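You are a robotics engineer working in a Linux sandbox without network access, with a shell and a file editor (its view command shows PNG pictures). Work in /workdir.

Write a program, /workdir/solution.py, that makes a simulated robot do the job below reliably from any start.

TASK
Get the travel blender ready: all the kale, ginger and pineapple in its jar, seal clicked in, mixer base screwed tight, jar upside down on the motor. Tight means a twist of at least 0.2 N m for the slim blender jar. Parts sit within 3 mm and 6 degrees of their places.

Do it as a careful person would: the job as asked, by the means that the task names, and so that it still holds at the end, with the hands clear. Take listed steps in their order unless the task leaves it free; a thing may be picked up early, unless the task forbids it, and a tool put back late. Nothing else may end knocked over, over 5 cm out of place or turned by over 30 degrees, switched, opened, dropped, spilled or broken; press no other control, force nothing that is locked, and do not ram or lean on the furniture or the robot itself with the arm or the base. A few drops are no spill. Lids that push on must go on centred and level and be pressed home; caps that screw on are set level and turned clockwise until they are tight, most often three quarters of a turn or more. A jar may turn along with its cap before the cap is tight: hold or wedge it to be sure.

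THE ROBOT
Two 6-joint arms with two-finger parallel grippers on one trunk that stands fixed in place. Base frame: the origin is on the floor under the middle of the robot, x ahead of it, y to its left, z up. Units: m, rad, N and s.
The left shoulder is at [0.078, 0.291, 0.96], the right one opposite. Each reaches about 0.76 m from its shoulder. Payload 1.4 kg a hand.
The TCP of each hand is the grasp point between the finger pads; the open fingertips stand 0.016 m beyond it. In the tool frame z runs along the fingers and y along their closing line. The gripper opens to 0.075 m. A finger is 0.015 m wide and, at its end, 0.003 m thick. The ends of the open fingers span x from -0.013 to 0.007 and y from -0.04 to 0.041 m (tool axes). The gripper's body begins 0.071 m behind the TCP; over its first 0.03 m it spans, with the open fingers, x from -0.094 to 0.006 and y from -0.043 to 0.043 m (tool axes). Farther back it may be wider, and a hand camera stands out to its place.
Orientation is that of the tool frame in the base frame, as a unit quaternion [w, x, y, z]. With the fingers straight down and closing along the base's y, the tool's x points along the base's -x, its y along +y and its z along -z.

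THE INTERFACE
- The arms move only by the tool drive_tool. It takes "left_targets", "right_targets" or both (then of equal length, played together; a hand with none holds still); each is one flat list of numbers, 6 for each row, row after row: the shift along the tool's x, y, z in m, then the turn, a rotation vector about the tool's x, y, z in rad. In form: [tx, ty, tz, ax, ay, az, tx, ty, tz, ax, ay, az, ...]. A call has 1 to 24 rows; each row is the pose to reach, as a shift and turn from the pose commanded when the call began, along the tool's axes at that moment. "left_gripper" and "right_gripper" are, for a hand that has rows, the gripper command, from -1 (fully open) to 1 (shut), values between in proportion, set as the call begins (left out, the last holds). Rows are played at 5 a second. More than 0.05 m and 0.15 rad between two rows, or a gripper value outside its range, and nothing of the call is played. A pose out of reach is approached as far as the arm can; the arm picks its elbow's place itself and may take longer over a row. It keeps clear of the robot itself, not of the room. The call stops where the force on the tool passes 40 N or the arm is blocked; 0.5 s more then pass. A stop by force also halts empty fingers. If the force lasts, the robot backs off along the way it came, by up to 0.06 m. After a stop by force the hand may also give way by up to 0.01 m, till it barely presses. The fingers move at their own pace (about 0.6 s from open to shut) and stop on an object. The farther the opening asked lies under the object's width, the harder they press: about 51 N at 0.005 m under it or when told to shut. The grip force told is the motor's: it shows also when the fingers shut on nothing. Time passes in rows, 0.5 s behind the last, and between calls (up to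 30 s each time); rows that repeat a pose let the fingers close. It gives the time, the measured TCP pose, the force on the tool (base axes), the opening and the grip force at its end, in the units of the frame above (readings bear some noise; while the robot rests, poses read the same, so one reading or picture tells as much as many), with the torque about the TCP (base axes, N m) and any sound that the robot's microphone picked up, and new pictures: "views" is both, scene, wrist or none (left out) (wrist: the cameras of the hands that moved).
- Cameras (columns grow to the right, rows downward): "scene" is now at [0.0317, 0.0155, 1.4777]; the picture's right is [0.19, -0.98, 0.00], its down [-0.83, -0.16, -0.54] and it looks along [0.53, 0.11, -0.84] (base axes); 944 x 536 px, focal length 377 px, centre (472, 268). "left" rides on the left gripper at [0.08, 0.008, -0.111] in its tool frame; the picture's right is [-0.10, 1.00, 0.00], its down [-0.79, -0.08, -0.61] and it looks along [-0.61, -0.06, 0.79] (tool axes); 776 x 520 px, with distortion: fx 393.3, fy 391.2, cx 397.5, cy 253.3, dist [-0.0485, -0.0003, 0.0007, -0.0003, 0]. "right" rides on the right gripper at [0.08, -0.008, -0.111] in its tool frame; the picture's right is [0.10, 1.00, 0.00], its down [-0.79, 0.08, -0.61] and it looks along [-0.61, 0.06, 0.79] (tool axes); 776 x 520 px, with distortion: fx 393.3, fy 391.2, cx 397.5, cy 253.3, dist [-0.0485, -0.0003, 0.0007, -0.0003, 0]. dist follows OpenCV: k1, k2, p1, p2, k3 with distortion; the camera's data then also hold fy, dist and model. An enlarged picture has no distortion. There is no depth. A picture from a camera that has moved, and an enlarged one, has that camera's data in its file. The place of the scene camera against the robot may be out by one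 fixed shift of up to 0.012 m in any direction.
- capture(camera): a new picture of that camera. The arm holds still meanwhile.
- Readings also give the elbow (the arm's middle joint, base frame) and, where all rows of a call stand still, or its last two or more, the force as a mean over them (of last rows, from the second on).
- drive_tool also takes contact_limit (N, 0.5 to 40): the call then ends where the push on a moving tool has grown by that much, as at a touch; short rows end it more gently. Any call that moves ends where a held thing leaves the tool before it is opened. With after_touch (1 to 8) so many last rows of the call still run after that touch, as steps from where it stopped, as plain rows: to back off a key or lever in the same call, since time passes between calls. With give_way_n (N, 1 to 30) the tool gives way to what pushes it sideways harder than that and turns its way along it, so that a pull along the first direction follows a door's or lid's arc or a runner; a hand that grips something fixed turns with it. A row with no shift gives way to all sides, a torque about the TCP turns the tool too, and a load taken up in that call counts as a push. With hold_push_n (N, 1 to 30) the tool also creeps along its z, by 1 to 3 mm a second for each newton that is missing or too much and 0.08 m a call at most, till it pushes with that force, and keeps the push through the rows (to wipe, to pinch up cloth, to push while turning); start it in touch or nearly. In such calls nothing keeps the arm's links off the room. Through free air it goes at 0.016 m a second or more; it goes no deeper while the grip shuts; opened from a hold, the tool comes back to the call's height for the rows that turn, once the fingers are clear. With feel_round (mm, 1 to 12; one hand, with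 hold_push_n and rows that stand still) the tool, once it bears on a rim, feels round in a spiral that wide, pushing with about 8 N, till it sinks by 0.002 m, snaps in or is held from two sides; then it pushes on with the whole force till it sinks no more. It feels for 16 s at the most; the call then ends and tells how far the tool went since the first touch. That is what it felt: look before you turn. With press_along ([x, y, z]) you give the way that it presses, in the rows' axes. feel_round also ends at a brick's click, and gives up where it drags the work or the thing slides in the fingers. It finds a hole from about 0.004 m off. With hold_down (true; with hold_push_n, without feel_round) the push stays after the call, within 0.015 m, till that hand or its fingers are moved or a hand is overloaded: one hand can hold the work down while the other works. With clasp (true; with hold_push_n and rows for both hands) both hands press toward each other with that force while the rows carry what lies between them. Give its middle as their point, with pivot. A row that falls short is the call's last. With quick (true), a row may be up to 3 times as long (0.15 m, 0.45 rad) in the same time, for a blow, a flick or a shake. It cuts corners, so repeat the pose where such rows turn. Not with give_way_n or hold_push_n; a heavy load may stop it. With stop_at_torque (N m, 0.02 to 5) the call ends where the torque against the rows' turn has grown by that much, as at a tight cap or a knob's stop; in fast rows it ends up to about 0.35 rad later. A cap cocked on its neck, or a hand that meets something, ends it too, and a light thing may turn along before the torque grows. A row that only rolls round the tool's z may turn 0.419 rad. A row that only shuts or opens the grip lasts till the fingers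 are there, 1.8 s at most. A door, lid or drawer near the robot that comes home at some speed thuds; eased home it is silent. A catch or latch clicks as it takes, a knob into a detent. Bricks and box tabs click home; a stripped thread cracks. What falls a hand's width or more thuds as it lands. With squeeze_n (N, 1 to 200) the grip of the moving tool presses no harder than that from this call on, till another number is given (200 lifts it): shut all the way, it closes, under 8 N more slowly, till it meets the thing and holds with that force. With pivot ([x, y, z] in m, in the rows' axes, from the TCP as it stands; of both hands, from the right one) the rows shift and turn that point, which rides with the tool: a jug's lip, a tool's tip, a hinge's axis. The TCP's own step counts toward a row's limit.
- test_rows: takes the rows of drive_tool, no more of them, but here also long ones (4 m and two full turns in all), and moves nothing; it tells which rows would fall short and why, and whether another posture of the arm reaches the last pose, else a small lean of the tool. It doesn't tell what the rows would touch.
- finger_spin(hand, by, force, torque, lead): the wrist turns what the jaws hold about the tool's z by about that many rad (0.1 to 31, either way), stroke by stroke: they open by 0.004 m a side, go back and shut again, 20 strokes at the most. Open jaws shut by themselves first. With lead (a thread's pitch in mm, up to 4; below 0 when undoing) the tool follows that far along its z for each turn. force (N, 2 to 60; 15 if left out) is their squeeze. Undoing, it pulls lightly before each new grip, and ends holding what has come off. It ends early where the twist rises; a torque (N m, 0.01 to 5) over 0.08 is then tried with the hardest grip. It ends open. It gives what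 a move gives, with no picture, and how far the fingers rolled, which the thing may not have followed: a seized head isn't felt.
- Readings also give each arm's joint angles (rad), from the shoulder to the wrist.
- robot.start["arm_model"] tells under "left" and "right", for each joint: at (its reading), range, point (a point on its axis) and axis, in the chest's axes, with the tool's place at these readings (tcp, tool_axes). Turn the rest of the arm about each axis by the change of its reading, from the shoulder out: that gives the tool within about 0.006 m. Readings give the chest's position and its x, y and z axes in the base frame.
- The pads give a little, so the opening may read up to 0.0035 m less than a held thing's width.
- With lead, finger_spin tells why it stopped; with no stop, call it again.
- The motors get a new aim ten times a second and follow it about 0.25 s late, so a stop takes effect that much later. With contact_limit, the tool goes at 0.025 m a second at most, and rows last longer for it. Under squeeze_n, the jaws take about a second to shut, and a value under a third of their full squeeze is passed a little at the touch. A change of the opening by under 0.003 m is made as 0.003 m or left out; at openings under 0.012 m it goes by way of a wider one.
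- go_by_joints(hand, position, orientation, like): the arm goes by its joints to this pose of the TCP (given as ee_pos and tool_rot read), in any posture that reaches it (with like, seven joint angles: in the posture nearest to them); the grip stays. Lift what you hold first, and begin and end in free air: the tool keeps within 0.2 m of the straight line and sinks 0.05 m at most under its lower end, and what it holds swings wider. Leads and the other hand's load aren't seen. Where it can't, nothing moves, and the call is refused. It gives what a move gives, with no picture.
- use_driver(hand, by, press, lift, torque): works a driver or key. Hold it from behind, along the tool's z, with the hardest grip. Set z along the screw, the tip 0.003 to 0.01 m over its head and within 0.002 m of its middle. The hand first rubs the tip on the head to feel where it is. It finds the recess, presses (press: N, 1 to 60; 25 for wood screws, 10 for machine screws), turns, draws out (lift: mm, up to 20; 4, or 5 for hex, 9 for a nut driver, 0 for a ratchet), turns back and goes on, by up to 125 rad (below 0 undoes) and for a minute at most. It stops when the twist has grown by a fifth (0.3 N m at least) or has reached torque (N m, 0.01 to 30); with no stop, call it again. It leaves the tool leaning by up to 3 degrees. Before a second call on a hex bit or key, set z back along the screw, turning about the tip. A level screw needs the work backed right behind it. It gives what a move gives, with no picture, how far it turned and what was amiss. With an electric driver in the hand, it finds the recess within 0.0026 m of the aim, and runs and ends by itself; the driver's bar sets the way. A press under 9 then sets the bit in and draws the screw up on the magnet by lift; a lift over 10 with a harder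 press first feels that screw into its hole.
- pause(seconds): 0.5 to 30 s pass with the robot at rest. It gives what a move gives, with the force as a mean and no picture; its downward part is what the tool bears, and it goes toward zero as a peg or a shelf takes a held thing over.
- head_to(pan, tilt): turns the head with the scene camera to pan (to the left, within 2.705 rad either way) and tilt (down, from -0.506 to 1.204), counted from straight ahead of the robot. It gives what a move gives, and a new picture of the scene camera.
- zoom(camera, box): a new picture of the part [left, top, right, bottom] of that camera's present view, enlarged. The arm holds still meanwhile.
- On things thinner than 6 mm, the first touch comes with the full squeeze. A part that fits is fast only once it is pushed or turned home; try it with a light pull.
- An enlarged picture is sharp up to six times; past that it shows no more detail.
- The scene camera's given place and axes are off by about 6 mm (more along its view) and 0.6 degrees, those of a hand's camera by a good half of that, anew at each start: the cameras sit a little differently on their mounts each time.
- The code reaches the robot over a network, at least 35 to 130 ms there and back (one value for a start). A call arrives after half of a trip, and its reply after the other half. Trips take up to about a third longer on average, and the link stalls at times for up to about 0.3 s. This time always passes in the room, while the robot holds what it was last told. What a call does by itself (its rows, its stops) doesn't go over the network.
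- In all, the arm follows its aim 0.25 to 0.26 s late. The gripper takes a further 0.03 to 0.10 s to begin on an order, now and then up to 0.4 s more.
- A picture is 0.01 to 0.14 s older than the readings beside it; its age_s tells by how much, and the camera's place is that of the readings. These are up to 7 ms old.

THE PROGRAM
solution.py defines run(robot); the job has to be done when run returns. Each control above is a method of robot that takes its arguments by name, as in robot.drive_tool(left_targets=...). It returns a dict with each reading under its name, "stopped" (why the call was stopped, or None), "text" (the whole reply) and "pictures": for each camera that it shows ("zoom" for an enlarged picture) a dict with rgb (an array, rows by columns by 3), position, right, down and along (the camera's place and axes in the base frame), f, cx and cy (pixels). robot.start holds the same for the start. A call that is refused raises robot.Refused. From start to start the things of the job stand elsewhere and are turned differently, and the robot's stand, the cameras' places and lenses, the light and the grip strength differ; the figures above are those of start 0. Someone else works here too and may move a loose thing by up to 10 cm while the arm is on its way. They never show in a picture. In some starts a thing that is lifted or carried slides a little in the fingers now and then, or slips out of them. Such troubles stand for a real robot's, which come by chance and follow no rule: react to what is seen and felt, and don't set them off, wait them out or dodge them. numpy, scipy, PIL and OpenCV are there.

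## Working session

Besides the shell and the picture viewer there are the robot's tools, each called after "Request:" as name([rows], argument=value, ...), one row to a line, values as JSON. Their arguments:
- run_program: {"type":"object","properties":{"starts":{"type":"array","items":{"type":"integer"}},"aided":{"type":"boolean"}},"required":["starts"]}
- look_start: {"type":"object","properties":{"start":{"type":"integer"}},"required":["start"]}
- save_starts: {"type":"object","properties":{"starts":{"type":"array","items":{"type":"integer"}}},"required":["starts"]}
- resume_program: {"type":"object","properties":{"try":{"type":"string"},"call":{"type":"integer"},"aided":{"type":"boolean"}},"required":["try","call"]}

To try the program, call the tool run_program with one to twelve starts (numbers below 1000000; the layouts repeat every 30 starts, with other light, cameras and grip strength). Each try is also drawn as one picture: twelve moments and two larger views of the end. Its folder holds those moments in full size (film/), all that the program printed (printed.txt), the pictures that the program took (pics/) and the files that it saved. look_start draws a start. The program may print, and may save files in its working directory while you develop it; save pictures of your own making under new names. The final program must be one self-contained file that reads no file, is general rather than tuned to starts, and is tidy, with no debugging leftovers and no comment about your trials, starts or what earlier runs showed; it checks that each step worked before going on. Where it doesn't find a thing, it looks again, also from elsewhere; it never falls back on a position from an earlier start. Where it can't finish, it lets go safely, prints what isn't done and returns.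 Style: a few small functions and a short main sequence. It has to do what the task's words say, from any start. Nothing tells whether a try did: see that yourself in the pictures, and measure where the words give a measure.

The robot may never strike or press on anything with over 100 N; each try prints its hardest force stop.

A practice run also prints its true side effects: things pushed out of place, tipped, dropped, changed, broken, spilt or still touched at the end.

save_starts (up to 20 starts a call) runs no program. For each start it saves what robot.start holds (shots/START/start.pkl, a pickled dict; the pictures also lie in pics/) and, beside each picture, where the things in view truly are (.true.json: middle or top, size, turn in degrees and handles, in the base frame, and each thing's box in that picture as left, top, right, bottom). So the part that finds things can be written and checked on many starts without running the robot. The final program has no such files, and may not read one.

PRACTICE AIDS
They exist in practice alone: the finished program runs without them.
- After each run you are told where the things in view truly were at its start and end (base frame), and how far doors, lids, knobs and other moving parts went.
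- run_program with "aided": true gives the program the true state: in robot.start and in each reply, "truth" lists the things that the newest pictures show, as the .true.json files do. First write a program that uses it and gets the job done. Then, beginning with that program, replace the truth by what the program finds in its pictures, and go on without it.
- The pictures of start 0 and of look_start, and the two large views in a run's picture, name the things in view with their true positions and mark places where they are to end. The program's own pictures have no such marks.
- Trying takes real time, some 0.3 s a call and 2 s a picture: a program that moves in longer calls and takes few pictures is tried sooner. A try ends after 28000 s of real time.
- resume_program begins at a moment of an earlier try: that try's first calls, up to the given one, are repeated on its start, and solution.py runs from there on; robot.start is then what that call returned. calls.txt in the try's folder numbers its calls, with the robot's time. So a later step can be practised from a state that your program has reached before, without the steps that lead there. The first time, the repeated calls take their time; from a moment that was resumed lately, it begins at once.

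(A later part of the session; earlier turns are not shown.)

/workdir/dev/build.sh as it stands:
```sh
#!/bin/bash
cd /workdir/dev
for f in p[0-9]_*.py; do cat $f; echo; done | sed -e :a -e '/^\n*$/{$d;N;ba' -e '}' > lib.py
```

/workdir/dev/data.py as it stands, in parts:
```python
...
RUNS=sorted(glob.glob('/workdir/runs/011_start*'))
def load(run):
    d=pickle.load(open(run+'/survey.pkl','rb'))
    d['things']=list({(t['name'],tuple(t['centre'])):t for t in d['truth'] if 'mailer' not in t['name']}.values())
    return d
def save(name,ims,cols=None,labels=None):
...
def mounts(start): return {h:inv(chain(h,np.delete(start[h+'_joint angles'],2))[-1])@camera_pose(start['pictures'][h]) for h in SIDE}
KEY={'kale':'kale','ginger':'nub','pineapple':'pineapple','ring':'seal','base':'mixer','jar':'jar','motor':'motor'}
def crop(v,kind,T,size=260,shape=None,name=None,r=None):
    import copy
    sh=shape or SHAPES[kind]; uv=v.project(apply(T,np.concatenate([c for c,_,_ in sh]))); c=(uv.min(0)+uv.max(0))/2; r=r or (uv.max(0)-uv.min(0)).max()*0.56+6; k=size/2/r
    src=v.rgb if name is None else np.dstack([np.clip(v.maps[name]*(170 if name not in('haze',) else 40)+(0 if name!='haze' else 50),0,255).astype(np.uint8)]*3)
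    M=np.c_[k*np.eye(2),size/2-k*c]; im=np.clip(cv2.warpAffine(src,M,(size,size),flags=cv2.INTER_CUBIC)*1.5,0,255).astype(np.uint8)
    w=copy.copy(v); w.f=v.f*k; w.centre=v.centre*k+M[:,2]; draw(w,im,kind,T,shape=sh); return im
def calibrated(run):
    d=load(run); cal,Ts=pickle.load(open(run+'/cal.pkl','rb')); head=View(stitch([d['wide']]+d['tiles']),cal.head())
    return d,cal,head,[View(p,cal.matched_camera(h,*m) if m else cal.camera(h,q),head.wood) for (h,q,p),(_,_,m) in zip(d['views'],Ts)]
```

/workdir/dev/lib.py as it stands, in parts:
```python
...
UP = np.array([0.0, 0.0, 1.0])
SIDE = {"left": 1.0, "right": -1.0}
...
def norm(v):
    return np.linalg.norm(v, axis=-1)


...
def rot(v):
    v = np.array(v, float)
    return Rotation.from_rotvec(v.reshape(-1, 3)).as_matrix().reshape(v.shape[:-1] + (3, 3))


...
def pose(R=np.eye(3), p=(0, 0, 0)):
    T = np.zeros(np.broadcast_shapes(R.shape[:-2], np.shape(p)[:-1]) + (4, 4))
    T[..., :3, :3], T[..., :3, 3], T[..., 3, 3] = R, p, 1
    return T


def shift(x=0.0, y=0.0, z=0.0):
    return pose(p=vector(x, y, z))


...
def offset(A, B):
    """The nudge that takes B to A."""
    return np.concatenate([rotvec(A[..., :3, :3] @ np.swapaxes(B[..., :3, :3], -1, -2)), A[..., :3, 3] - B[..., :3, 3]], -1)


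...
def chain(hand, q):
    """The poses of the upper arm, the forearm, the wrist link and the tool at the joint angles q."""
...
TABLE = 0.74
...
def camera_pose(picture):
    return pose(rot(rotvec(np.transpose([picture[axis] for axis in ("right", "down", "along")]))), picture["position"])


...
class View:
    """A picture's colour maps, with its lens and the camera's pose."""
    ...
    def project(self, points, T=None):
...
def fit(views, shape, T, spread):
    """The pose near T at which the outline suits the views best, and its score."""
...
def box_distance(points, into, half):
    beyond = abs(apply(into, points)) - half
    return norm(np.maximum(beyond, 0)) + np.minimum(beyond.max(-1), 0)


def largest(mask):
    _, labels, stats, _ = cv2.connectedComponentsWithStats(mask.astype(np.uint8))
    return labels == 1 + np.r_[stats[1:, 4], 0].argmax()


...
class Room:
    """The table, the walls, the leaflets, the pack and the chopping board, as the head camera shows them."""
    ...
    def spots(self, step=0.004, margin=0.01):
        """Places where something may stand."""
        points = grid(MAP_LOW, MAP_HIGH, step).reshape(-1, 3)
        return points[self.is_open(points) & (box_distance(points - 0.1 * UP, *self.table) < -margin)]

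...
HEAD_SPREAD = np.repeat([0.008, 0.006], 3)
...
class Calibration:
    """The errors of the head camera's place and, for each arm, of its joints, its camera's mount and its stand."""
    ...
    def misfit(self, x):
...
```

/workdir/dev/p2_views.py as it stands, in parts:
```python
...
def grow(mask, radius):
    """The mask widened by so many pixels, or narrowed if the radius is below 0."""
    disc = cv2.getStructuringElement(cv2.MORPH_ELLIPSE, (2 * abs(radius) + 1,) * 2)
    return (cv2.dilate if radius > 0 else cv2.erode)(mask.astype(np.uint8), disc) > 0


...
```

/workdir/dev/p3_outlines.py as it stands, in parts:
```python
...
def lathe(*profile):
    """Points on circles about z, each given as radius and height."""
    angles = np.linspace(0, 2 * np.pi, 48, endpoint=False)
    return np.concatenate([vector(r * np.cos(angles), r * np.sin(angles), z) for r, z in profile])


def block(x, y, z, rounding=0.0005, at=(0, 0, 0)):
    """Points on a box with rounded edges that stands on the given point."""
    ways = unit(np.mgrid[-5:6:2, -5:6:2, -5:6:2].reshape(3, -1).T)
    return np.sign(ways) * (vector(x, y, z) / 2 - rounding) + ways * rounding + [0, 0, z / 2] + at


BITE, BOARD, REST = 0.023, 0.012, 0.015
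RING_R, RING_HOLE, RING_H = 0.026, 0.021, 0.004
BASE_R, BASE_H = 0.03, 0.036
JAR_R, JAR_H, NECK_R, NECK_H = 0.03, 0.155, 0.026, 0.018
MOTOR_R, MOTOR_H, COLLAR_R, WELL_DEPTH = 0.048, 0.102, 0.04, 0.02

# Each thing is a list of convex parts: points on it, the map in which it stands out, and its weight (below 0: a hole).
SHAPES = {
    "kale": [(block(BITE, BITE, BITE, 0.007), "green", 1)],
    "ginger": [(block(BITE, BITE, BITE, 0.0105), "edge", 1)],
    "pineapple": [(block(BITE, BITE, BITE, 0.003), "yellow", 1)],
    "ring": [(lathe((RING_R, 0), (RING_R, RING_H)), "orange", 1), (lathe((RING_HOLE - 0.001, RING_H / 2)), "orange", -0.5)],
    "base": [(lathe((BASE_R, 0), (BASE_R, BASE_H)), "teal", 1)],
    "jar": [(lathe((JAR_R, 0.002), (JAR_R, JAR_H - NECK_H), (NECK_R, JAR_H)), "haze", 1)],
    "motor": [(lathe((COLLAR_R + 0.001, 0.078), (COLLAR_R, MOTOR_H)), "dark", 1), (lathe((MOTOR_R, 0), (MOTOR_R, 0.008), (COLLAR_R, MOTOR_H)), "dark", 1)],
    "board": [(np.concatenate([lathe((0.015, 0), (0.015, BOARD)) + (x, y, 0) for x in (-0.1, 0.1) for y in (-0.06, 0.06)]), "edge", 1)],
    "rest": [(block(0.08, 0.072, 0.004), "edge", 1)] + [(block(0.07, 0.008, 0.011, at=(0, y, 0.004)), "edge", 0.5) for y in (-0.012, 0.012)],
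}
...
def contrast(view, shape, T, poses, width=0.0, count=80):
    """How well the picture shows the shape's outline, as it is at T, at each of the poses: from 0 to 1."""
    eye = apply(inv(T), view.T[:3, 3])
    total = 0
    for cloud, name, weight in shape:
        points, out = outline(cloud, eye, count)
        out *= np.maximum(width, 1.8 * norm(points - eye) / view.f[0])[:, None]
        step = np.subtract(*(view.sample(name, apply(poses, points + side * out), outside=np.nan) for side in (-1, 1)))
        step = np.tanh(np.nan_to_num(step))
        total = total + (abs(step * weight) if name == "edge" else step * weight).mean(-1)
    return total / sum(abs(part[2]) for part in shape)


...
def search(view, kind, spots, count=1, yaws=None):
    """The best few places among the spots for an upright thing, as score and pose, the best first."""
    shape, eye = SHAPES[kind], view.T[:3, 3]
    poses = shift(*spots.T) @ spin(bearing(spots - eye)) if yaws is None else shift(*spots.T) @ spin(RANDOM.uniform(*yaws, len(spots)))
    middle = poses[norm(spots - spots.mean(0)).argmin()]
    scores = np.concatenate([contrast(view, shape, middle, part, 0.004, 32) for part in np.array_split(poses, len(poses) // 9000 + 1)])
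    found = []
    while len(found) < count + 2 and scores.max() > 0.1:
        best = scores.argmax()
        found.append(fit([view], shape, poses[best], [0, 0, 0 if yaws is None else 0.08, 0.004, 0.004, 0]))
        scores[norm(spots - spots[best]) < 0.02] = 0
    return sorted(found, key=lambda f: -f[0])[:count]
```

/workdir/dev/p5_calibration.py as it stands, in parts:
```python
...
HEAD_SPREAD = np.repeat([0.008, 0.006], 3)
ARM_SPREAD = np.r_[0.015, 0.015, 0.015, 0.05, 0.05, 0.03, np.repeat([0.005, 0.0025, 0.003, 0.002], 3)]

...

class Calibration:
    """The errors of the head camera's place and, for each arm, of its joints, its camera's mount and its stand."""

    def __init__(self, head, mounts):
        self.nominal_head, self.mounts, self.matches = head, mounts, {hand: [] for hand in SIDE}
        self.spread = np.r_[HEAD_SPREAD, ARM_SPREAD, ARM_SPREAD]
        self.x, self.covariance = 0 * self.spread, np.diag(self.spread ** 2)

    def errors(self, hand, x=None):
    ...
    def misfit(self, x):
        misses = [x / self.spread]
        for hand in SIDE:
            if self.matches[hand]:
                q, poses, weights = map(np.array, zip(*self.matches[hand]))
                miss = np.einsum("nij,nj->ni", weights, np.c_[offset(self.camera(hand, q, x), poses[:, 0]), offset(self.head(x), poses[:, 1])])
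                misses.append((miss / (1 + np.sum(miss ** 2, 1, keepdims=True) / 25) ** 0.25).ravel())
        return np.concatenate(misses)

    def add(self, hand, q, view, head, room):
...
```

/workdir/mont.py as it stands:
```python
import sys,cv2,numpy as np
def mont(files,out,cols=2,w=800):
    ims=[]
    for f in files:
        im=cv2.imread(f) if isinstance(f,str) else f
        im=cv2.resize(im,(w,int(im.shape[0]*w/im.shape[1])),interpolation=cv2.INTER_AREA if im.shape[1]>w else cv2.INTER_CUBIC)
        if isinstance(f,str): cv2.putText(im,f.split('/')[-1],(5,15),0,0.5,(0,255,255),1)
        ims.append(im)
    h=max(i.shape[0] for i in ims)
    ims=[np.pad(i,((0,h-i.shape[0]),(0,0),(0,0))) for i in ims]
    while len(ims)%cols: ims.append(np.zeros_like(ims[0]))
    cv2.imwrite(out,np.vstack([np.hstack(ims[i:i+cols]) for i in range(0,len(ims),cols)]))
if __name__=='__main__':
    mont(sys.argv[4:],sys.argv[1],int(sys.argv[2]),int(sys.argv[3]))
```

View /workdir/pics/a.png

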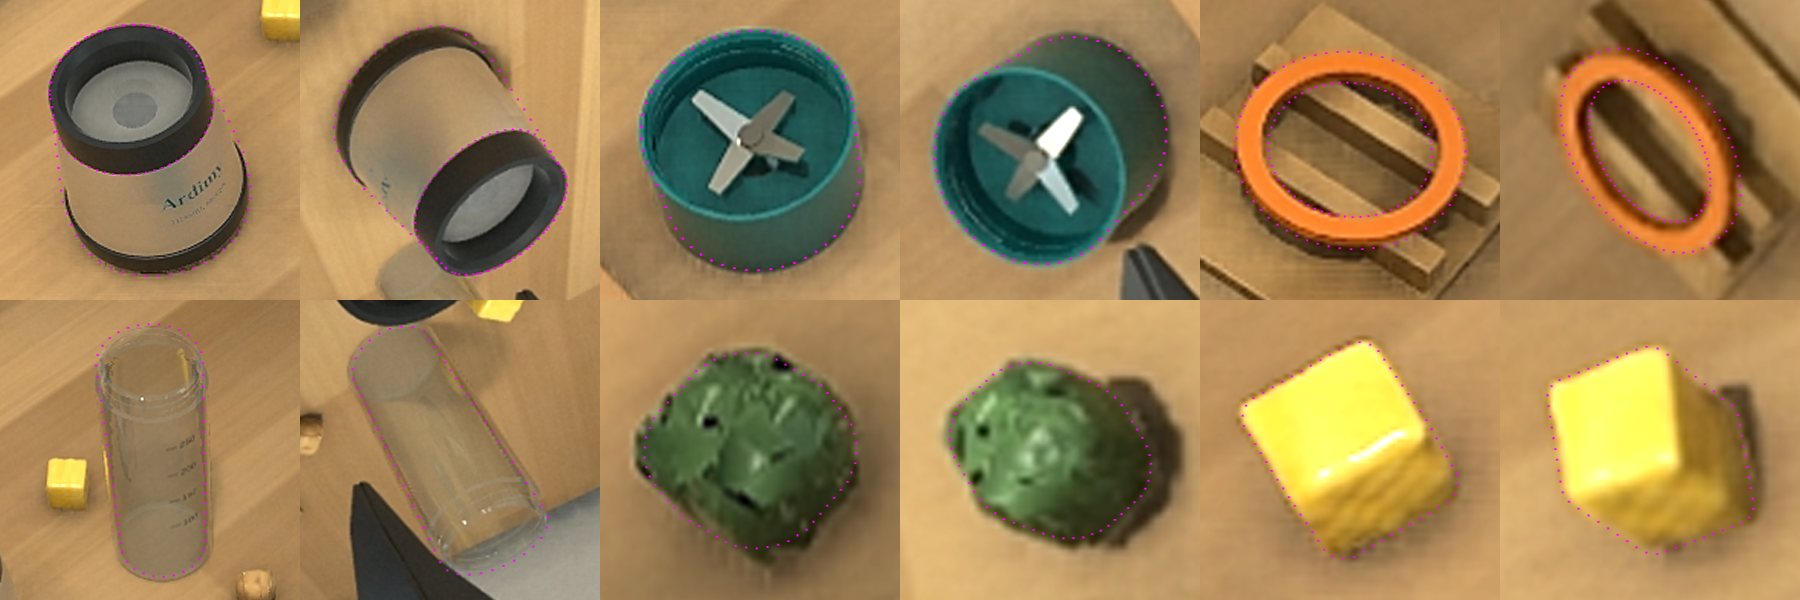

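```bash
cd /workdir/dev; python3 - <<'E'
s=open('p3_outlines.py').read()
a=s.index('BITE, BOARD'); b=s.index('    "board":')
s=s[:a]+'''BITE, BOARD, REST = 0.023, 0.012, 0.015
RING_R, RING_HOLE, RING_H = 0.0265, 0.02, 0.004
BASE_R, BASE_H = 0.03, 0.036
JAR_R, JAR_H, NECK_R, NECK_H = 0.03, 0.155, 0.0265, 0.018
MOTOR_R, MOTOR_H, WELL_DEPTH = 0.048, 0.102, 0.02
JAR = lathe((JAR_R - 0.002, 0), (JAR_R, 0.003), (JAR_R, JAR_H - NECK_H), (NECK_R, JAR_H))

# Each thing is a list of convex parts: points on it, the map in which it stands out, and its weight (below 0: a hole).
SHAPES = {
    "kale": [(block(0.024, 0.024, 0.024, 0.009), "green", 1)],
    "ginger": [(block(0.022, 0.021, 0.022, 0.009), "tan edge", 1)],
    "pineapple": [(block(BITE, BITE, BITE, 0.0025), "yellow", 1)],
    "ring": [(lathe((RING_R, 0), (RING_R, RING_H)), "orange", 1), (lathe((RING_HOLE - 0.001, RING_H / 2)), "orange", -0.5)],
    "base": [(lathe((BASE_R - 0.0015, 0), (BASE_R - 0.0005, BASE_H)), "teal", 1)],
    "jar": [(JAR * [0.93, 0.93, 1], "haze", 1), (JAR, "edge", 0.7), (lathe((NECK_R, JAR_H)), "haze", 0.3)],
    "motor": [(lathe((0.0388, 0.081), (0.0367, MOTOR_H)), "dark", 1), (lathe((MOTOR_R, 0), (MOTOR_R, 0.008), (0.0367, MOTOR_H)), "dark", 0.7)],
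'''+s[b:]
s=s.replace('if name == "edge" else','if "edge" in name else')
s=s.replace("0 if yaws is None else 0.08","0 if yaws is None else np.ptp(yaws) / 5")
open('p3_outlines.py','w').write(s)
s=open('p2_views.py').read()
s=s.replace('''        "dark":''','''        "tan edge": np.where(grow((abs(yellow) > 0.3) | (abs(red) > 0.17), 2), np.nan, light / 0.15),
        "dark":''')
open('p2_views.py','w').write(s)
E
./build.sh
cat > t_find.py <<'E'
from data import *
N={'kale':3,'pineapple':3}
np.set_printoptions(precision=1)
for run in [r for r in RUNS if len(sys.argv)<2 or r[-2:] in sys.argv]:
    d,cal,head,views=calibrated(run); room=Room(head)
    t=time.time(); spots=room.spots(); spots[:,2]+=BOARD*(box_distance(spots,*room.board)<0); print(run[-2:],end=' ')
    F={}; A=[];B=[]
    for k in KEY:
        f=search(head,k,spots+(k=='ring')*REST*UP,N.get(k,1)+1,(0,1.57) if k in('kale','ginger','pineapple') else None); tr=np.array([t['centre'] for t in d['things'] if KEY[k] in t['name']]).reshape(-1,3)
        F[k]=[(s,T,tr[norm(T[:2,3]-tr[:,:2]).argmin()] if len(tr) else np.zeros(3)) for s,T in f]
        if k in('kale','pineapple','ring','base'):
            for s,T,p in F[k][:N.get(k,1)]:
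                if norm(T[:2,3]-p[:2])<0.03: A.append(T[:2,3]); B.append(p[:2])
    A,B=np.array(A)@[1,1j],np.array(B)@[1,1j]; c=np.polyfit(A,B,1); 
    for k,f in F.items():
        print(k[:2],end=' ')
        for s,T,p in f[:N.get(k,1)]:
            e=(np.polyval(c,T[:2,3]@[1,1j])-p[:2]@[1,1j])*1000; print('%.2f(%.1f,%.1f)'%(s,e.real,e.imag),end='')
        print('/%.2f'%(f[N.get(k,1)][0] if len(f)>N.get(k,1) else 0),end=' ')
    print('%.0fs'%(time.time()-t),'scale %.4f'%abs(c[0]),'rot %.2f'%np.degrees(np.angle(c[0])),np.round((np.polyval(c,0.45)-0.45)*1000,1))
    pickle.dump(c,open(run+'/totruth.pkl','wb'))
E
python3 t_find.py
```

```text
60 ka 0.94(0.5,-0.9)0.92(0.5,0.1)0.89(-0.1,-0.0)/0.45 gi 0.81(-2.4,-2.1)/0.52 pi 0.95(-0.0,0.3)0.95(-0.5,0.7)0.92(0.4,0.2)/0.38 ri 0.88(-1.0,0.2)/0.42 ba 0.95(0.3,-0.5)/0.33 ja 0.61(-1.7,-0.6)/0.42 mo 0.88(1.7,0.5)/0.25 4s scale 1.0047 rot -0.90 (-11.2-6.8j)
62 ka 0.93(-0.5,0.6)0.90(0.5,-1.1)0.83(0.2,0.5)/0.41 gi 0.83(-1.6,-0.7)/0.45 pi 0.95(-0.4,0.4)0.94(-0.5,0.4)0.93(0.4,-0.2)/0.40 ri 0.86(-0.4,0.1)/0.18 ba 0.92(0.6,-0.8)/0.30 ja 0.60(-1.1,-1.7)/0.45 mo 0.88(1.1,0.7)/0.32 4s scale 1.0006 rot -0.53 (4.6-4.8j)
64 ka 0.93(-0.2,0.5)0.93(0.7,-0.3)0.91(-0.0,-0.5)/0.44 gi 0.74(-4.3,2.7)/0.74 pi 0.96(-0.4,0.5)0.94(0.9,-0.4)0.93(-0.0,0.4)/0.40 ri 0.88(-1.2,-0.0)/0.13 ba 0.95(0.3,-0.1)/0.35 ja 0.55(-1.9,0.0)/0.43 mo 0.88(1.5,0.6)/0.21 4s scale 1.0021 rot -0.65 (-9.8-4.9j)
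69 ka 0.94(0.2,-0.2)0.94(-0.3,-0.1)0.92(0.9,0.1)/0.43 gi 0.74(-3.3,-1.4)/0.63 pi 0.95(-0.5,0.3)0.95(0.4,0.6)0.93(-0.4,-0.2)/0.39 ri 0.88(-0.4,-0.4)/0.13 ba 0.95(0.3,0.1)/0.24 ja 0.45(-2.2,0.2)/0.40 mo 0.85(1.4,-0.3)/0.24 3s scale 1.0028 rot -0.80 (-6.2-6.6j)
73 ka 0.94(0.7,-0.7)0.91(-0.8,0.6)0.91(-0.2,-0.0)/0.46 gi 0.79(-6.3,1.2)/0.57 pi 0.96(0.5,-0.1)0.95(0.3,0.3)0.93(0.4,0.3)/0.41 ri 0.91(-0.8,-0.3)/0.13 ba 0.95(-0.2,-0.0)/0.28 ja 0.52(-1.5,2.1)/0.42 mo 0.86(1.5,-0.2)/0.35 5s scale 0.9997 rot -0.54 (1.8-2.9j)
78 ka 0.94(-0.4,0.2)0.93(0.3,-0.1)0.92(0.1,0.1)/0.39 gi 0.70(-4.5,-0.5)/0.63 pi 0.96(-0.3,-0.4)0.95(0.6,-0.2)0.95(0.1,-0.6)/0.35 ri 0.91(-0.5,0.6)/0.12 ba 0.96(0.2,0.3)/0.31 ja 0.62(-0.6,1.1)/0.41 mo 0.87(1.0,-0.9)/0.25 5s scale 1.0036 rot -0.34 (-3.6-3.3j)
80 ka 0.94(-0.1,-0.0)0.90(-0.5,0.0)0.89(0.6,0.5)/0.43 gi 0.88(-0.7,-0.5)/0.86 pi 0.92(-0.3,-0.0)0.92(0.7,-0.1)0.91(-0.4,-0.5)/0.40 ri 0.88(-0.5,0.5)/0.11 ba 0.85(0.6,-0.4)/0.35 ja 0.60(-1.0,0.8)/0.42 mo 0.86(1.5,0.3)/0.30 4s scale 1.0005 rot -0.28 (2.5-0.5j)
82 ka 0.94(-0.4,-0.6)0.93(-0.1,0.8)0.92(0.2,-0.2)/0.41 gi 0.68(-3.6,-0.4)/0.59 pi 0.96(0.9,-0.5)0.95(-0.4,0.1)0.92(0.0,0.2)/0.34 ri 0.89(-0.5,0.4)/0.11 ba 0.95(0.3,-0.1)/0.34 ja 0.61(-1.0,0.6)/0.43 mo 0.85(1.5,-0.5)/0.26 4s scale 1.0036 rot 1.55 (7.5+9j)
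86 ka 0.94(-0.4,0.1)0.94(-0.1,0.1)0.90(-0.0,-0.5)/0.47 gi 0.81(-2.3,-2.9)/0.56 pi 0.95(0.4,0.4)0.95(-0.1,0.2)0.86(0.5,-0.0)/0.34 ri 0.86(-0.4,-0.1)/0.11 ba 0.96(0.1,-0.2)/0.33 ja 0.54(-0.6,0.8)/0.41 mo 0.86(0.5,1.0)/0.29 4s scale 0.9969 rot -0.39 (-2.2-4.1j)
89 ka 0.93(0.9,0.2)0.92(-0.7,-0.3)0.88(-0.2,0.4)/0.55 gi 0.82(-0.1,-1.6)/0.54 pi 0.96(-0.5,-0.1)0.95(-0.1,0.1)0.90(0.4,-0.4)/0.41 ri 0.87(-0.4,-0.6)/0.11 ba 0.68(0.6,0.6)/0.33 ja 0.59(-1.4,0.1)/0.39 mo 0.87(0.8,-0.1)/0.22 4s scale 1.0024 rot 1.15 (-2.3+9.4j)
```

```bash
cd /workdir/dev; cat > t_flex.py <<'E'
from data import *
np.set_printoptions(precision=1,linewidth=220)
def grav(h,q):
    def U(q):
        a,b,c,T=chain(h,q); z=lambda F,p:(F@np.r_[p,1])[...,2]
        return 9.8*(1.2*z(a,[0,0,.132])+1.0*z(b,[0,0,.126])+0.45*z(c,[0,0,.04])+0.4*z(c,[0,0,.074])+0.7*z(T,[-0.035,0,-0.09]))
    return -np.stack([(U(q+e*1e-4)-U(q))/1e-4 for e in np.eye(6)],-1)
class C(Calibration):
    def links(s,hand,q,x=None):
        x=s.x if x is None else x
        j,_,stand=s.errors(hand,x); e=x[42:].reshape(2,-1,6)[int(hand=='right')]; g=grav(hand,q)
        return [stand@l for l in chain(hand,q+j+e[0]*g+e[1]*np.tanh(g/0.1)+e[2]*(q-[.5,.2,1.7,1,1.57,0]))]
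    def errors(s,hand,x=None): return Calibration.errors(s,hand,(s.x if x is None else x)[:42])
mode=sys.argv[1]; X=[]
for run in RUNS:
    cal,_=pickle.load(open(run+'/cal.pkl','rb')); c=pickle.load(open(run+'/totruth.pkl','rb')); cal.__class__=C
    arm=np.r_[0.02,0.02,0.02,0.05,0.05,0.05,np.repeat([0.005,0.003,0.01,0.01],3)]
    ex=np.r_[[.003 if 'f' in mode else 1e-6]*3,[.01 if 'f' in mode else 1e-6]*3,[.01 if 'p' in mode else 1e-6]*6,[.02 if 'g' in mode else 1e-6]*6]
    cal.spread=np.r_[HEAD_SPREAD,arm,arm,ex,ex]; x0=np.r_[cal.x,np.zeros(36)]
    H=cal.head(x0); p=np.polyval(c,H[:2,3]@[1,1j]); Ht=pose(rot([0,0,np.angle(c[0])])@H[:3,:3],[p.real,p.imag,TABLE+(H[2,3]-TABLE)*abs(c[0])])
    f=lambda x:np.r_[cal.misfit(x),offset(cal.head(x),Ht)[2:]/[5e-4,5e-4,5e-4,1e-3]]
    s=least_squares(f,x0,x_scale=cal.spread,ftol=1e-4); x=s.x
    y=x[:42].reshape(7,6)*np.array([[57.3]*3+[1000]*3]*7); y[[1,4],3:]*=0.0573
    for k in (0,1): X.append(np.r_[y[1+3*k:4+3*k].ravel(),x[42:].reshape(2,-1)[k]*57.3])
    if len(sys.argv)>2: print(run[-2:],'head',y[0],'\n  L',*y[1:4],'\n  R',*y[4:])
    print('%.0f+%.0f'%((s.fun[:78]**2).sum(),(s.fun[78:]**2).sum()),end=' ')
X=np.array(X); np.set_printoptions(precision=2); print('\nmean',*X.mean(0).reshape(-1,6)); print('std ',*X.std(0).reshape(-1,6))
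E
python3 t_flex.py - v; for m in f p g; do python3 t_flex.py $m; done
```

```text
60 head [-0.2 -0.2  0.1  1.4  0.8 -2.6] 
  L [ 0.4  0.4  0.2 -1.3  1.7  1.1] [-0.1 -0.  -0.1  0.8  1.3 -4.1] [-0.1 -0.4 -0.1 -4.6  0.4 -1.7] 
  R [-0.1  0.5 -0.5 -4.3 -0.7 -0.5] [-0.2  0.1  0.1 -0.2  2.4 -2.8] [ -0.1  -0.2  -0.  -20.4  -2.4   1. ]
14+40 62 head [ -0.6   0.   -0.    4.1   2.6 -12.7] 
  L [-0.3  0.1  0.1  2.3 -1.3  1.1] [-0.3  0.1  0.1 -4.2  2.9 -1. ] [ 0.5 -0.2  0.1 10.6  1.  -4.5] 
  R [-0.6  0.7  0.  -0.1 -2.6  0.5] [ 0.1 -0.1 -0.1 -1.2  3.1 -1.1] [-0.3 -0.6 -0.2  2.1 -4.4 -1.8]
19+58 64 head [ 0.3 -0.2 -0.2  4.1  5.4  2.7] 
  L [ 0.4  0.3  0.1 -1.7  1.  -0.2] [-0.1 -0.  -0.   0.7  3.8  0.1] [ 0.2 -0.5 -0.1 -5.  -0.  -2.6] 
  R [-0.3  0.3 -0.4 -3.5 -1.6 -0.3] [-0.3 -0.1 -0.2  2.9  0.5 -0.8] [ -0.6  -0.4  -0.1 -13.8  -3.   -1.1]
14+45 69 head [ 0.3  0.3 -0.3  2.2 -0.5 -4.1] 
  L [-0.3  0.6 -0.5  0.3 -1.2 -4.3] [-0.2 -0.1 -0.1  2.8 -0.3 -4.2] [ 0.1 -0.6  0.1  0.1 -0.8 -4.7] 
  R [-0.3  0.5 -0.4 -2.9 -0.6  2.2] [-0.2  0.1  0.1 -0.4 -1.1 -0.2] [ -0.3  -0.   -0.1 -13.3  -2.7   2.6]
15+49 73 head [  0.3   0.4  -0.4   4.8  -3.3 -15.2] 
  L [-0.7  0.8  0.   1.9 -1.8 -0.2] [-0.2 -0.2 -0.2 -1.1  4.2 -4.5] [-0.  -0.2  0.2  6.6  0.8 -0. ] 
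  R [ 0.2  0.7 -0.6 -0.1  0.8 -1.9] [-0.2 -0.1 -0.2  2.3 -0.   0.2] [-0.2 -0.2  0.1 -2.3  1.  -2.1]
21+46 78 head [ 0.   0.2  0.   1.6 -0.3 -1.4] 
  L [ 0.1  0.1  0.2 -0.5  0.5 -0.9] [-0.3 -0.1 -0.  -1.8 -3.  -6.1] [ 0.4 -0.3 -0.  -0.4 -0.8 -0.8] 
  R [-0.1  0.3 -0.5 -1.  -1.  -3.9] [-0.  -0.1 -0.1 -1.5  0.1 -2.8] [-0.5 -0.3 -0.  -6.2 -0.6 -4.6]
13+76 80 head [ -0.1  -0.1   0.1   5.5   2.3 -17.7] 
  L [-0.6  0.3 -0.2  1.8 -2.7 -0.9] [-0.2  0.1  0.1 -1.7  1.1 -7.6] [ 0.3 -0.4  0.2  6.7  3.5 -4.8] 
  R [ 0.1  0.4 -0.3  0.1  0.2 -0.3] [-0.2  0.   0.1 -1.8  1.1  1.7] [-0.3 -0.2  0.  -0.  -1.2 -1.9]
23+44 82 head [ 0.   0.3 -0.   3.8  0.4 -6.8] 
  L [-0.1  0.6 -0.1 -1.8 -0.2 -5.6] [-0.3  0.3  0.3  3.2 -1.3 -0.6] [ 0.4 -0.4  0.  -6.2 -4.4 -0.7] 
  R [-0.4  0.5  0.4  4.8 -0.5 -3.6] [ 0.3 -0.2 -0.2 -1.7 -0.7 -6.1] [-0.1 -0.3 -0.1 21.4  1.8 -2.7]
29+51 86 head [-0.   0.2 -0.4  6.6  5.1 -8.6] 
  L [-0.2  1.   0.1  0.4 -0.2 -2.6] [-0.2 -0.3 -0.2  0.9  0.8  1.7] [-0.2 -1.1  0.1  1.8 -2.3 -7.1] 
  R [ 0.4  0.6 -0.5 -0.6  1.1  3.1] [-0.3 -0.1 -0.   0.4  2.6 -3.5] [-0.4 -0.4  0.1 -3.4 -4.1  1. ]
21+55 89 head [-0.1 -0.   0.1  5.9  6.5 -8.9] 
  L [-0.2  0.8 -0.7 -2.5 -1.   3. ] [ 0.2  0.2  0.1  1.1  4.6 -3.1] [  0.1  -0.3   0.  -12.4   5.3  -2.4] 
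  R [-0.   0.7 -1.   2.9 -0.3  0.4] [-0.2  0.  -0.1  4.4  0.6 -2.3] [-0.2 -0.3 -0.   8.  -2.3 -6.4]
21+57 
mean [-0.13  0.5  -0.23 -0.3  -0.52 -0.7 ] [-0.14 -0.03 -0.03  0.2   1.15 -2.35] [-0.06 -0.36  0.01 -1.54 -0.77 -2.27] [-0.  0.  0.  0.  0.  0.] [-0.  0. -0.  0.  0.  0.] [ 0.  0. -0. -0.  0. -0.]
std  [0.32 0.24 0.36 2.2  1.17 2.31] [0.17 0.15 0.12 2.11 1.95 2.53] [0.29 0.22 0.09 9.38 2.5  2.45] [0. 0. 0. 0. 0. 0.] [0. 0. 0. 0. 0. 0.] [0. 0. 0. 0. 0. 0.]
13+37 19+50 14+40 15+43 20+42 13+74 24+34 28+48 20+45 21+51 
mean [-0.09  0.19 -0.25 -0.29 -0.46 -0.66] [-0.11 -0.03 -0.03  0.18  1.08 -2.04] [-0.04 -0.41  0.01 -0.71 -0.79 -2.41] [-0.    0.03  0.01  0.27  0.15  0.09] [ 0.  0. -0.  0.  0.  0.] [ 0. -0. -0.  0. -0. -0.]
std  [0.32 0.33 0.22 2.18 1.17 2.31] [0.16 0.15 0.12 2.1  1.96 2.5 ] [0.23 0.19 0.08 9.23 2.49 2.74] [0.   0.02 0.03 0.16 0.16 0.06] [0. 0. 0. 0. 0. 0.] [0. 0. 0. 0. 0. 0.]
15+31 19+49 15+41 16+42 21+42 14+70 24+33 29+44 22+44 23+43 
mean [-0.14  0.57 -0.15 -0.43 -0.52 -0.71] [-0.12 -0.03 -0.03  0.21  0.85 -1.95] [-0.05 -0.55  0.01 -1.65 -0.75 -1.54] [-0.  0. -0. -0. -0.  0.] [-0.    0.14 -0.04  0.13  0.09  0.24] [ 0.  0. -0.  0.  0. -0.]
std  [0.32 0.2  0.28 2.17 1.17 2.31] [0.16 0.15 0.12 2.12 1.95 2.47] [0.21 0.19 0.09 9.32 2.51 2.64] [0. 0. 0. 0. 0. 0.] [0.   0.05 0.07 0.07 0.07 0.14] [0. 0. 0. 0. 0. 0.]
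12+32 19+47 12+32 13+39 19+42 12+69 22+33 28+45 19+38 20+46 
mean [-0.12  0.26 -0.14 -0.11 -0.48 -0.67] [-0.11 -0.03 -0.03  0.19  0.71 -1.71] [-0.02 -0.39  0.01 -0.24 -0.67 -2.3 ] [0. 0. 0. 0. 0. 0.] [ 0.  0. -0.  0.  0.  0.] [ 0.26  0.25 -0.02 -0.28 -0.03 -0.11]
std  [0.33 0.32 0.34 2.2  1.17 2.3 ] [0.16 0.15 0.12 2.12 1.91 2.2 ] [0.25 0.18 0.09 8.99 2.36 2.99] [0. 0. 0. 0. 0. 0.] [0. 0. 0. 0. 0. 0.] [0.14 0.16 0.17 0.23 0.15 0.04]
```

```bash
cd /workdir/dev; rm ../pics/a.png; python3 - <<'E'
from data import *
ims=[]
for run in RUNS[:6:2]:
    d=load(run); cal,_=pickle.load(open(run+'/cal.pkl','rb'))
    for h in SIDE:
        ps=[p for hh,q,p in d['views'] if hh==h]; v=View(ps[0],cal.mounts[h]@cal.errors(h)[1]); m=np.median([p['rgb'] for p in ps],0)
        for y in (-1,1):
            P=np.array([[x,y*yy,0.016] for x in (-0.005,0,0.005) for yy in (0.0375,0.0405)]); uv=v.project(P); c=np.int32(uv.mean(0))
            im=cv2.resize(m[c[1]-15:c[1]+45,c[0]-25:c[0]+25]*1.5,None,fx=6,fy=6,interpolation=cv2.INTER_CUBIC).clip(0,255).astype(np.uint8)
            for p in (uv-c+[25.5,15.5])*6: cv2.circle(im,tuple(np.int32(p)),2,(255,0,255),-1)
            ims.append(im)
save('a',ims,6)
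E
python3 ../mont.py ../pics/b.png 3 640 ../runs/010_start0/pics/{038,042,046}_zoom.png
```

```text
(no output)
```

View /workdir/pics/a.png

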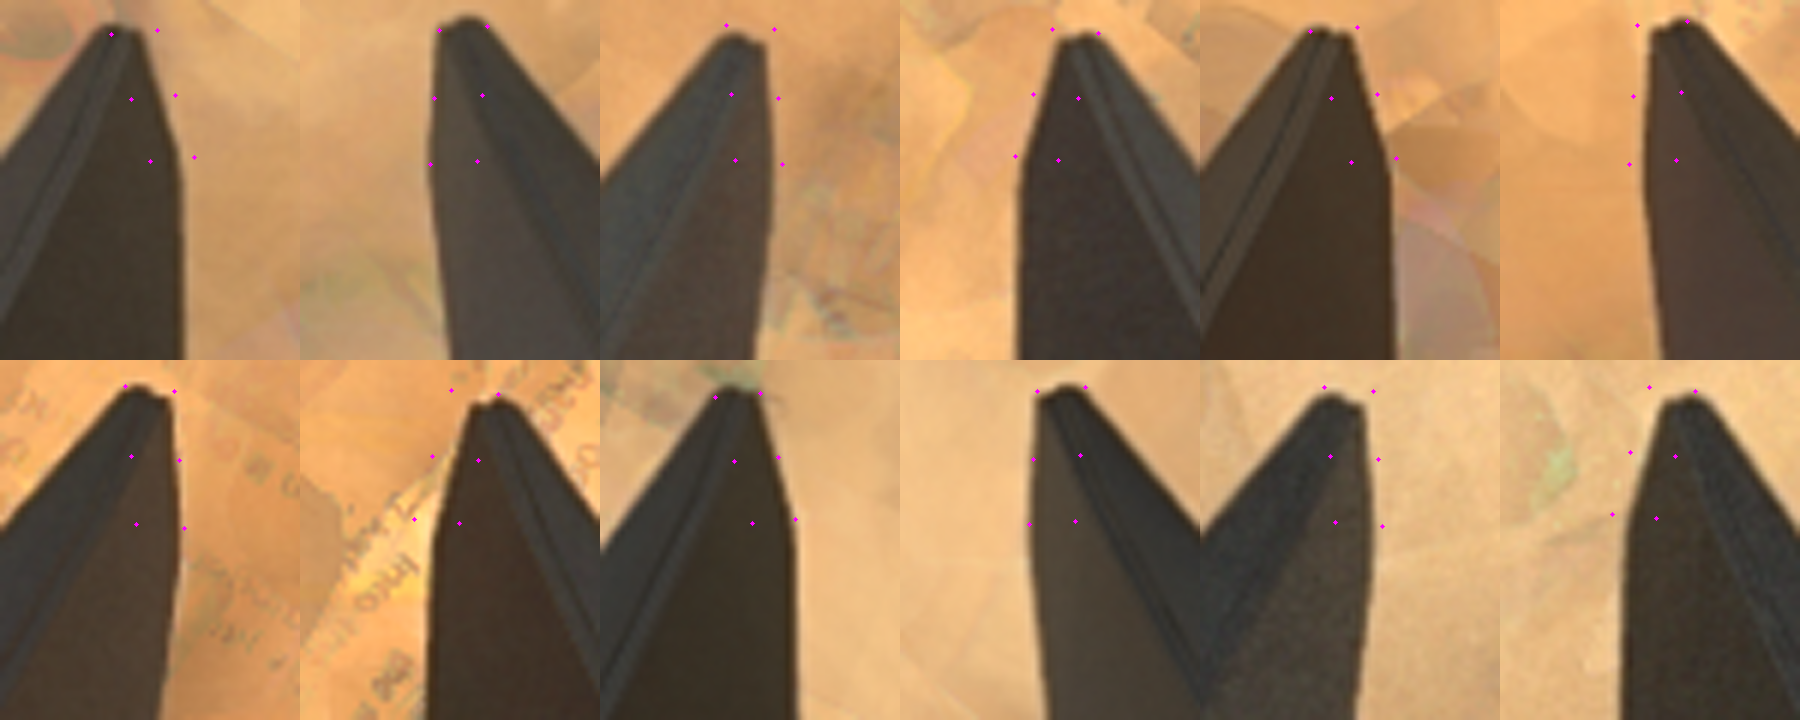

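View /workdir/pics/b.png

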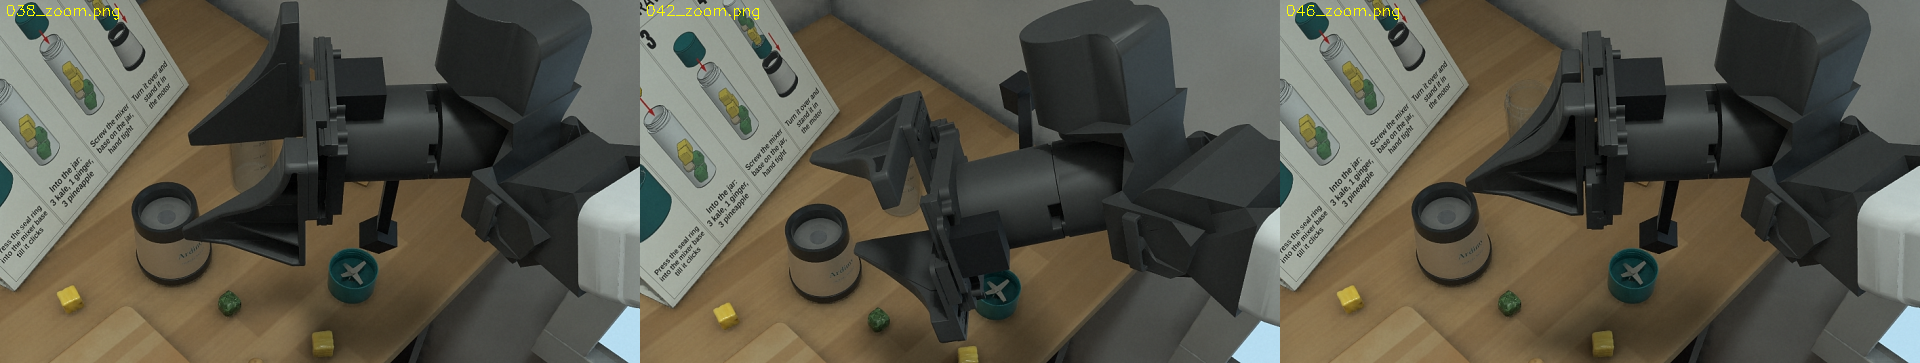

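```bash
cd /workdir/dev; python3 - <<'E'
s=open('p5_calibration.py').read()
s=s.replace("ARM_SPREAD = np.r_[0.015, 0.015, 0.015, 0.05, 0.05, 0.03, np.repeat([0.005, 0.0025, 0.003, 0.002], 3)]","""ARM_SPREAD = np.r_[0.008, 0.01, 0.01, 0.05, 0.05, 0.05, np.repeat([0.004, 0.0025, 0.004], 3), 0.01, 0.003, 0.003]
TIP_CORNERS = np.array([[0.005, -0.0392, 0.016], [0.005, 0.0392, 0.016]])""")
s=s.replace('''class Calibration:''','''def find_fingertips(views, expected):
    """The pixels of the open fingers' outermost corners, which are dark in all the pictures."""
    light = np.percentile([view.maps["light"] for view in views], 70, 0)
    tips = []
    for u, v in np.int32(expected):
        patch = cv2.resize(light[v - 25:v + 25, u - 25:u + 25], None, fx=4, fy=4)
        rows, columns = np.nonzero(largest(np.exp(patch) < np.exp(np.percentile(patch, [3, 70])).mean()))
        end = rows < rows.min() + 12
        tips.append(np.array([columns[end].mean(), rows[end].mean() - 7]) / 4 + (u - 25.375, v - 25.375))
    return np.array(tips)


class Calibration:''')
s=s.replace("""        self.spread = np.r_""","""        self.fingertips = {}
        self.spread = np.r_""")
s=s.replace('''        return np.concatenate(misses)
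''','''        for hand, (view, tips) in self.fingertips.items():
            misses.append((view.project(TIP_CORNERS, self.mounts[hand] @ self.errors(hand, x)[1]) - tips).ravel() / 0.7)
        return np.concatenate(misses)
''')
open('p5_calibration.py','w').write(s)
E
./build.sh; python3 - <<'E'
from data import *
np.set_printoptions(precision=1)
E={'left':[],'right':[]};N={'left':[],'right':[]}
for run in RUNS:
    d,cal,head,views=calibrated(run); cal.fingertips={}; cal.spread=np.r_[HEAD_SPREAD,ARM_SPREAD,ARM_SPREAD]
    cal.x=least_squares(cal.misfit,cal.x,x_scale=cal.spread,ftol=1e-4).x
    for h,vs in zip(SIDE,(views[:8],views[8:])):
        nom=vs[0].project(TIP_CORNERS,cal.mounts[h]); tips=find_fingertips(vs,nom)
        E[h].append((tips-vs[0].project(TIP_CORNERS,cal.mounts[h]@cal.errors(h)[1])).ravel()); N[h].append((tips-nom).ravel())
for h in E:
    for n,X in (('cal',E[h]),('nom',N[h])):
        X=np.array(X); X=np.c_[(X[:,:2]+X[:,2:])/2,X[:,2:]-X[:,:2]]; print(h,n,'mean u,v, sep u,v',X.mean(0),'std',X.std(0))
E
```

```text
left cal mean u,v, sep u,v [-0.5 -0.   3.5 -0.4] std [1.  1.1 2.2 0.7]
left nom mean u,v, sep u,v [-0.6 -3.8  1.1 -0.3] std [6.7 6.3 5.3 0.9]
right cal mean u,v, sep u,v [ 0.1 -0.1  3.1  0.3] std [0.6 1.1 1.3 1. ]
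right nom mean u,v, sep u,v [-0.4 -2.7  2.1  0.4] std [5.4 4.3 3.6 1.1]
```

```bash
cd /workdir; for r in runs/011_*; do echo $r $(stat -c %y $r/solution.py | cut -c12-19) $(stat -c %y $r/survey.pkl | cut -c12-19); done; nproc; free -m; python3 - <<'E'
import pickle
s=pickle.load(open('shots/0/start.pkl','rb')); print(s.keys()); print(s['text'][:300] if 'text' in s else '')
E
```

```text
runs/011_start60 06:52:13 06:53:23
runs/011_start62 06:52:36 06:53:44
runs/011_start64 06:51:49 06:53:03
runs/011_start69 06:51:49 06:53:03
runs/011_start73 06:51:49 06:53:02
runs/011_start78 06:52:32 06:53:43
runs/011_start80 06:52:09 06:53:19
runs/011_start82 06:52:11 06:53:22
runs/011_start86 06:52:14 06:53:26
runs/011_start89 06:51:50 06:53:07
2
               total        used        free      shared  buff/cache   available
Mem:            3987         334        3267          13         604        3652
Swap:              0           0           0
dict_keys(['stopped', 'text', 'time', 'left_ee_pos', 'left_tool_rot', 'left_force', 'left_wrist_torque', 'left_opening', 'left_finger_force', 'left_joint angles', 'left_elbow', 'right_ee_pos', 'right_tool_rot', 'right_force', 'right_wrist_torque', 'right_opening', 'right_finger_force', 'right_joint angles', 'right_elbow', 'chest position', 'chest axes', 'head pan, tilt', 'pictures', 'arm_model'])
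time: 0.0
left_ee_pos: [0.2919, 0.1628, 0.9929]
left_tool_rot: [0.001, 0.002, 1.0, 0.001]
left_force: [-0.3, 0.1, -0.3]
left_wrist_torque: [-0.02, -0.01, -0.01]
left_opening: 0.075
left_finger_force: 0.1
left_joint angles: [0.463, 0.138, 0.0, 1.627, 1.377, 1.574, 0.461]
left_elbow: [0.11, 0.2751, 1.
```

```bash
cd /workdir/dev; rm ../pics/a.png; python3 - <<'E'
from data import *
D=pickle.load(open('../runs/010_start0/close.pkl','rb'))
ims=[]
for n in ('base1','base2','sbase'):
    c,z,r=D[n]; v=View(z,camera_pose(z))
    m=v.maps['teal']>1; m=largest(m); ys,xs=np.nonzero(m); 
    from scipy.optimize import minimize
    # place by blob, then fit in 5 dof
    ray=v.T[:3,:3]@np.r_[(np.array([xs.mean(),ys.mean()])-v.centre)/v.f,1]; d=v.f[0]*0.0595/np.ptp(xs); p=v.T[:3,3]+ray*d-[0,0,0.018]
    sh=[(lathe((0.029,0),(0.03,0.036)),'teal',1),(lathe((0.03,0.036)),'edge',1)]
    T=shift(*p)
    for k in (1,.5,.25): s,T=fit([v],sh,T,np.array([.05,.05,0,.004,.004,.004])*k)
    v.rgb=(255*(v.rgb/255.)**0.6*0.8).astype(np.uint8)
    ims.append(crop(v,'base',T,620,shape=[(lathe((0.0275,zz)),'e',1) for zz in (0.036,0.026,0.016)]+[(lathe((0.018,0.036)),'e',1)]))
save('a',ims)
E
```

```text
(no output)
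```

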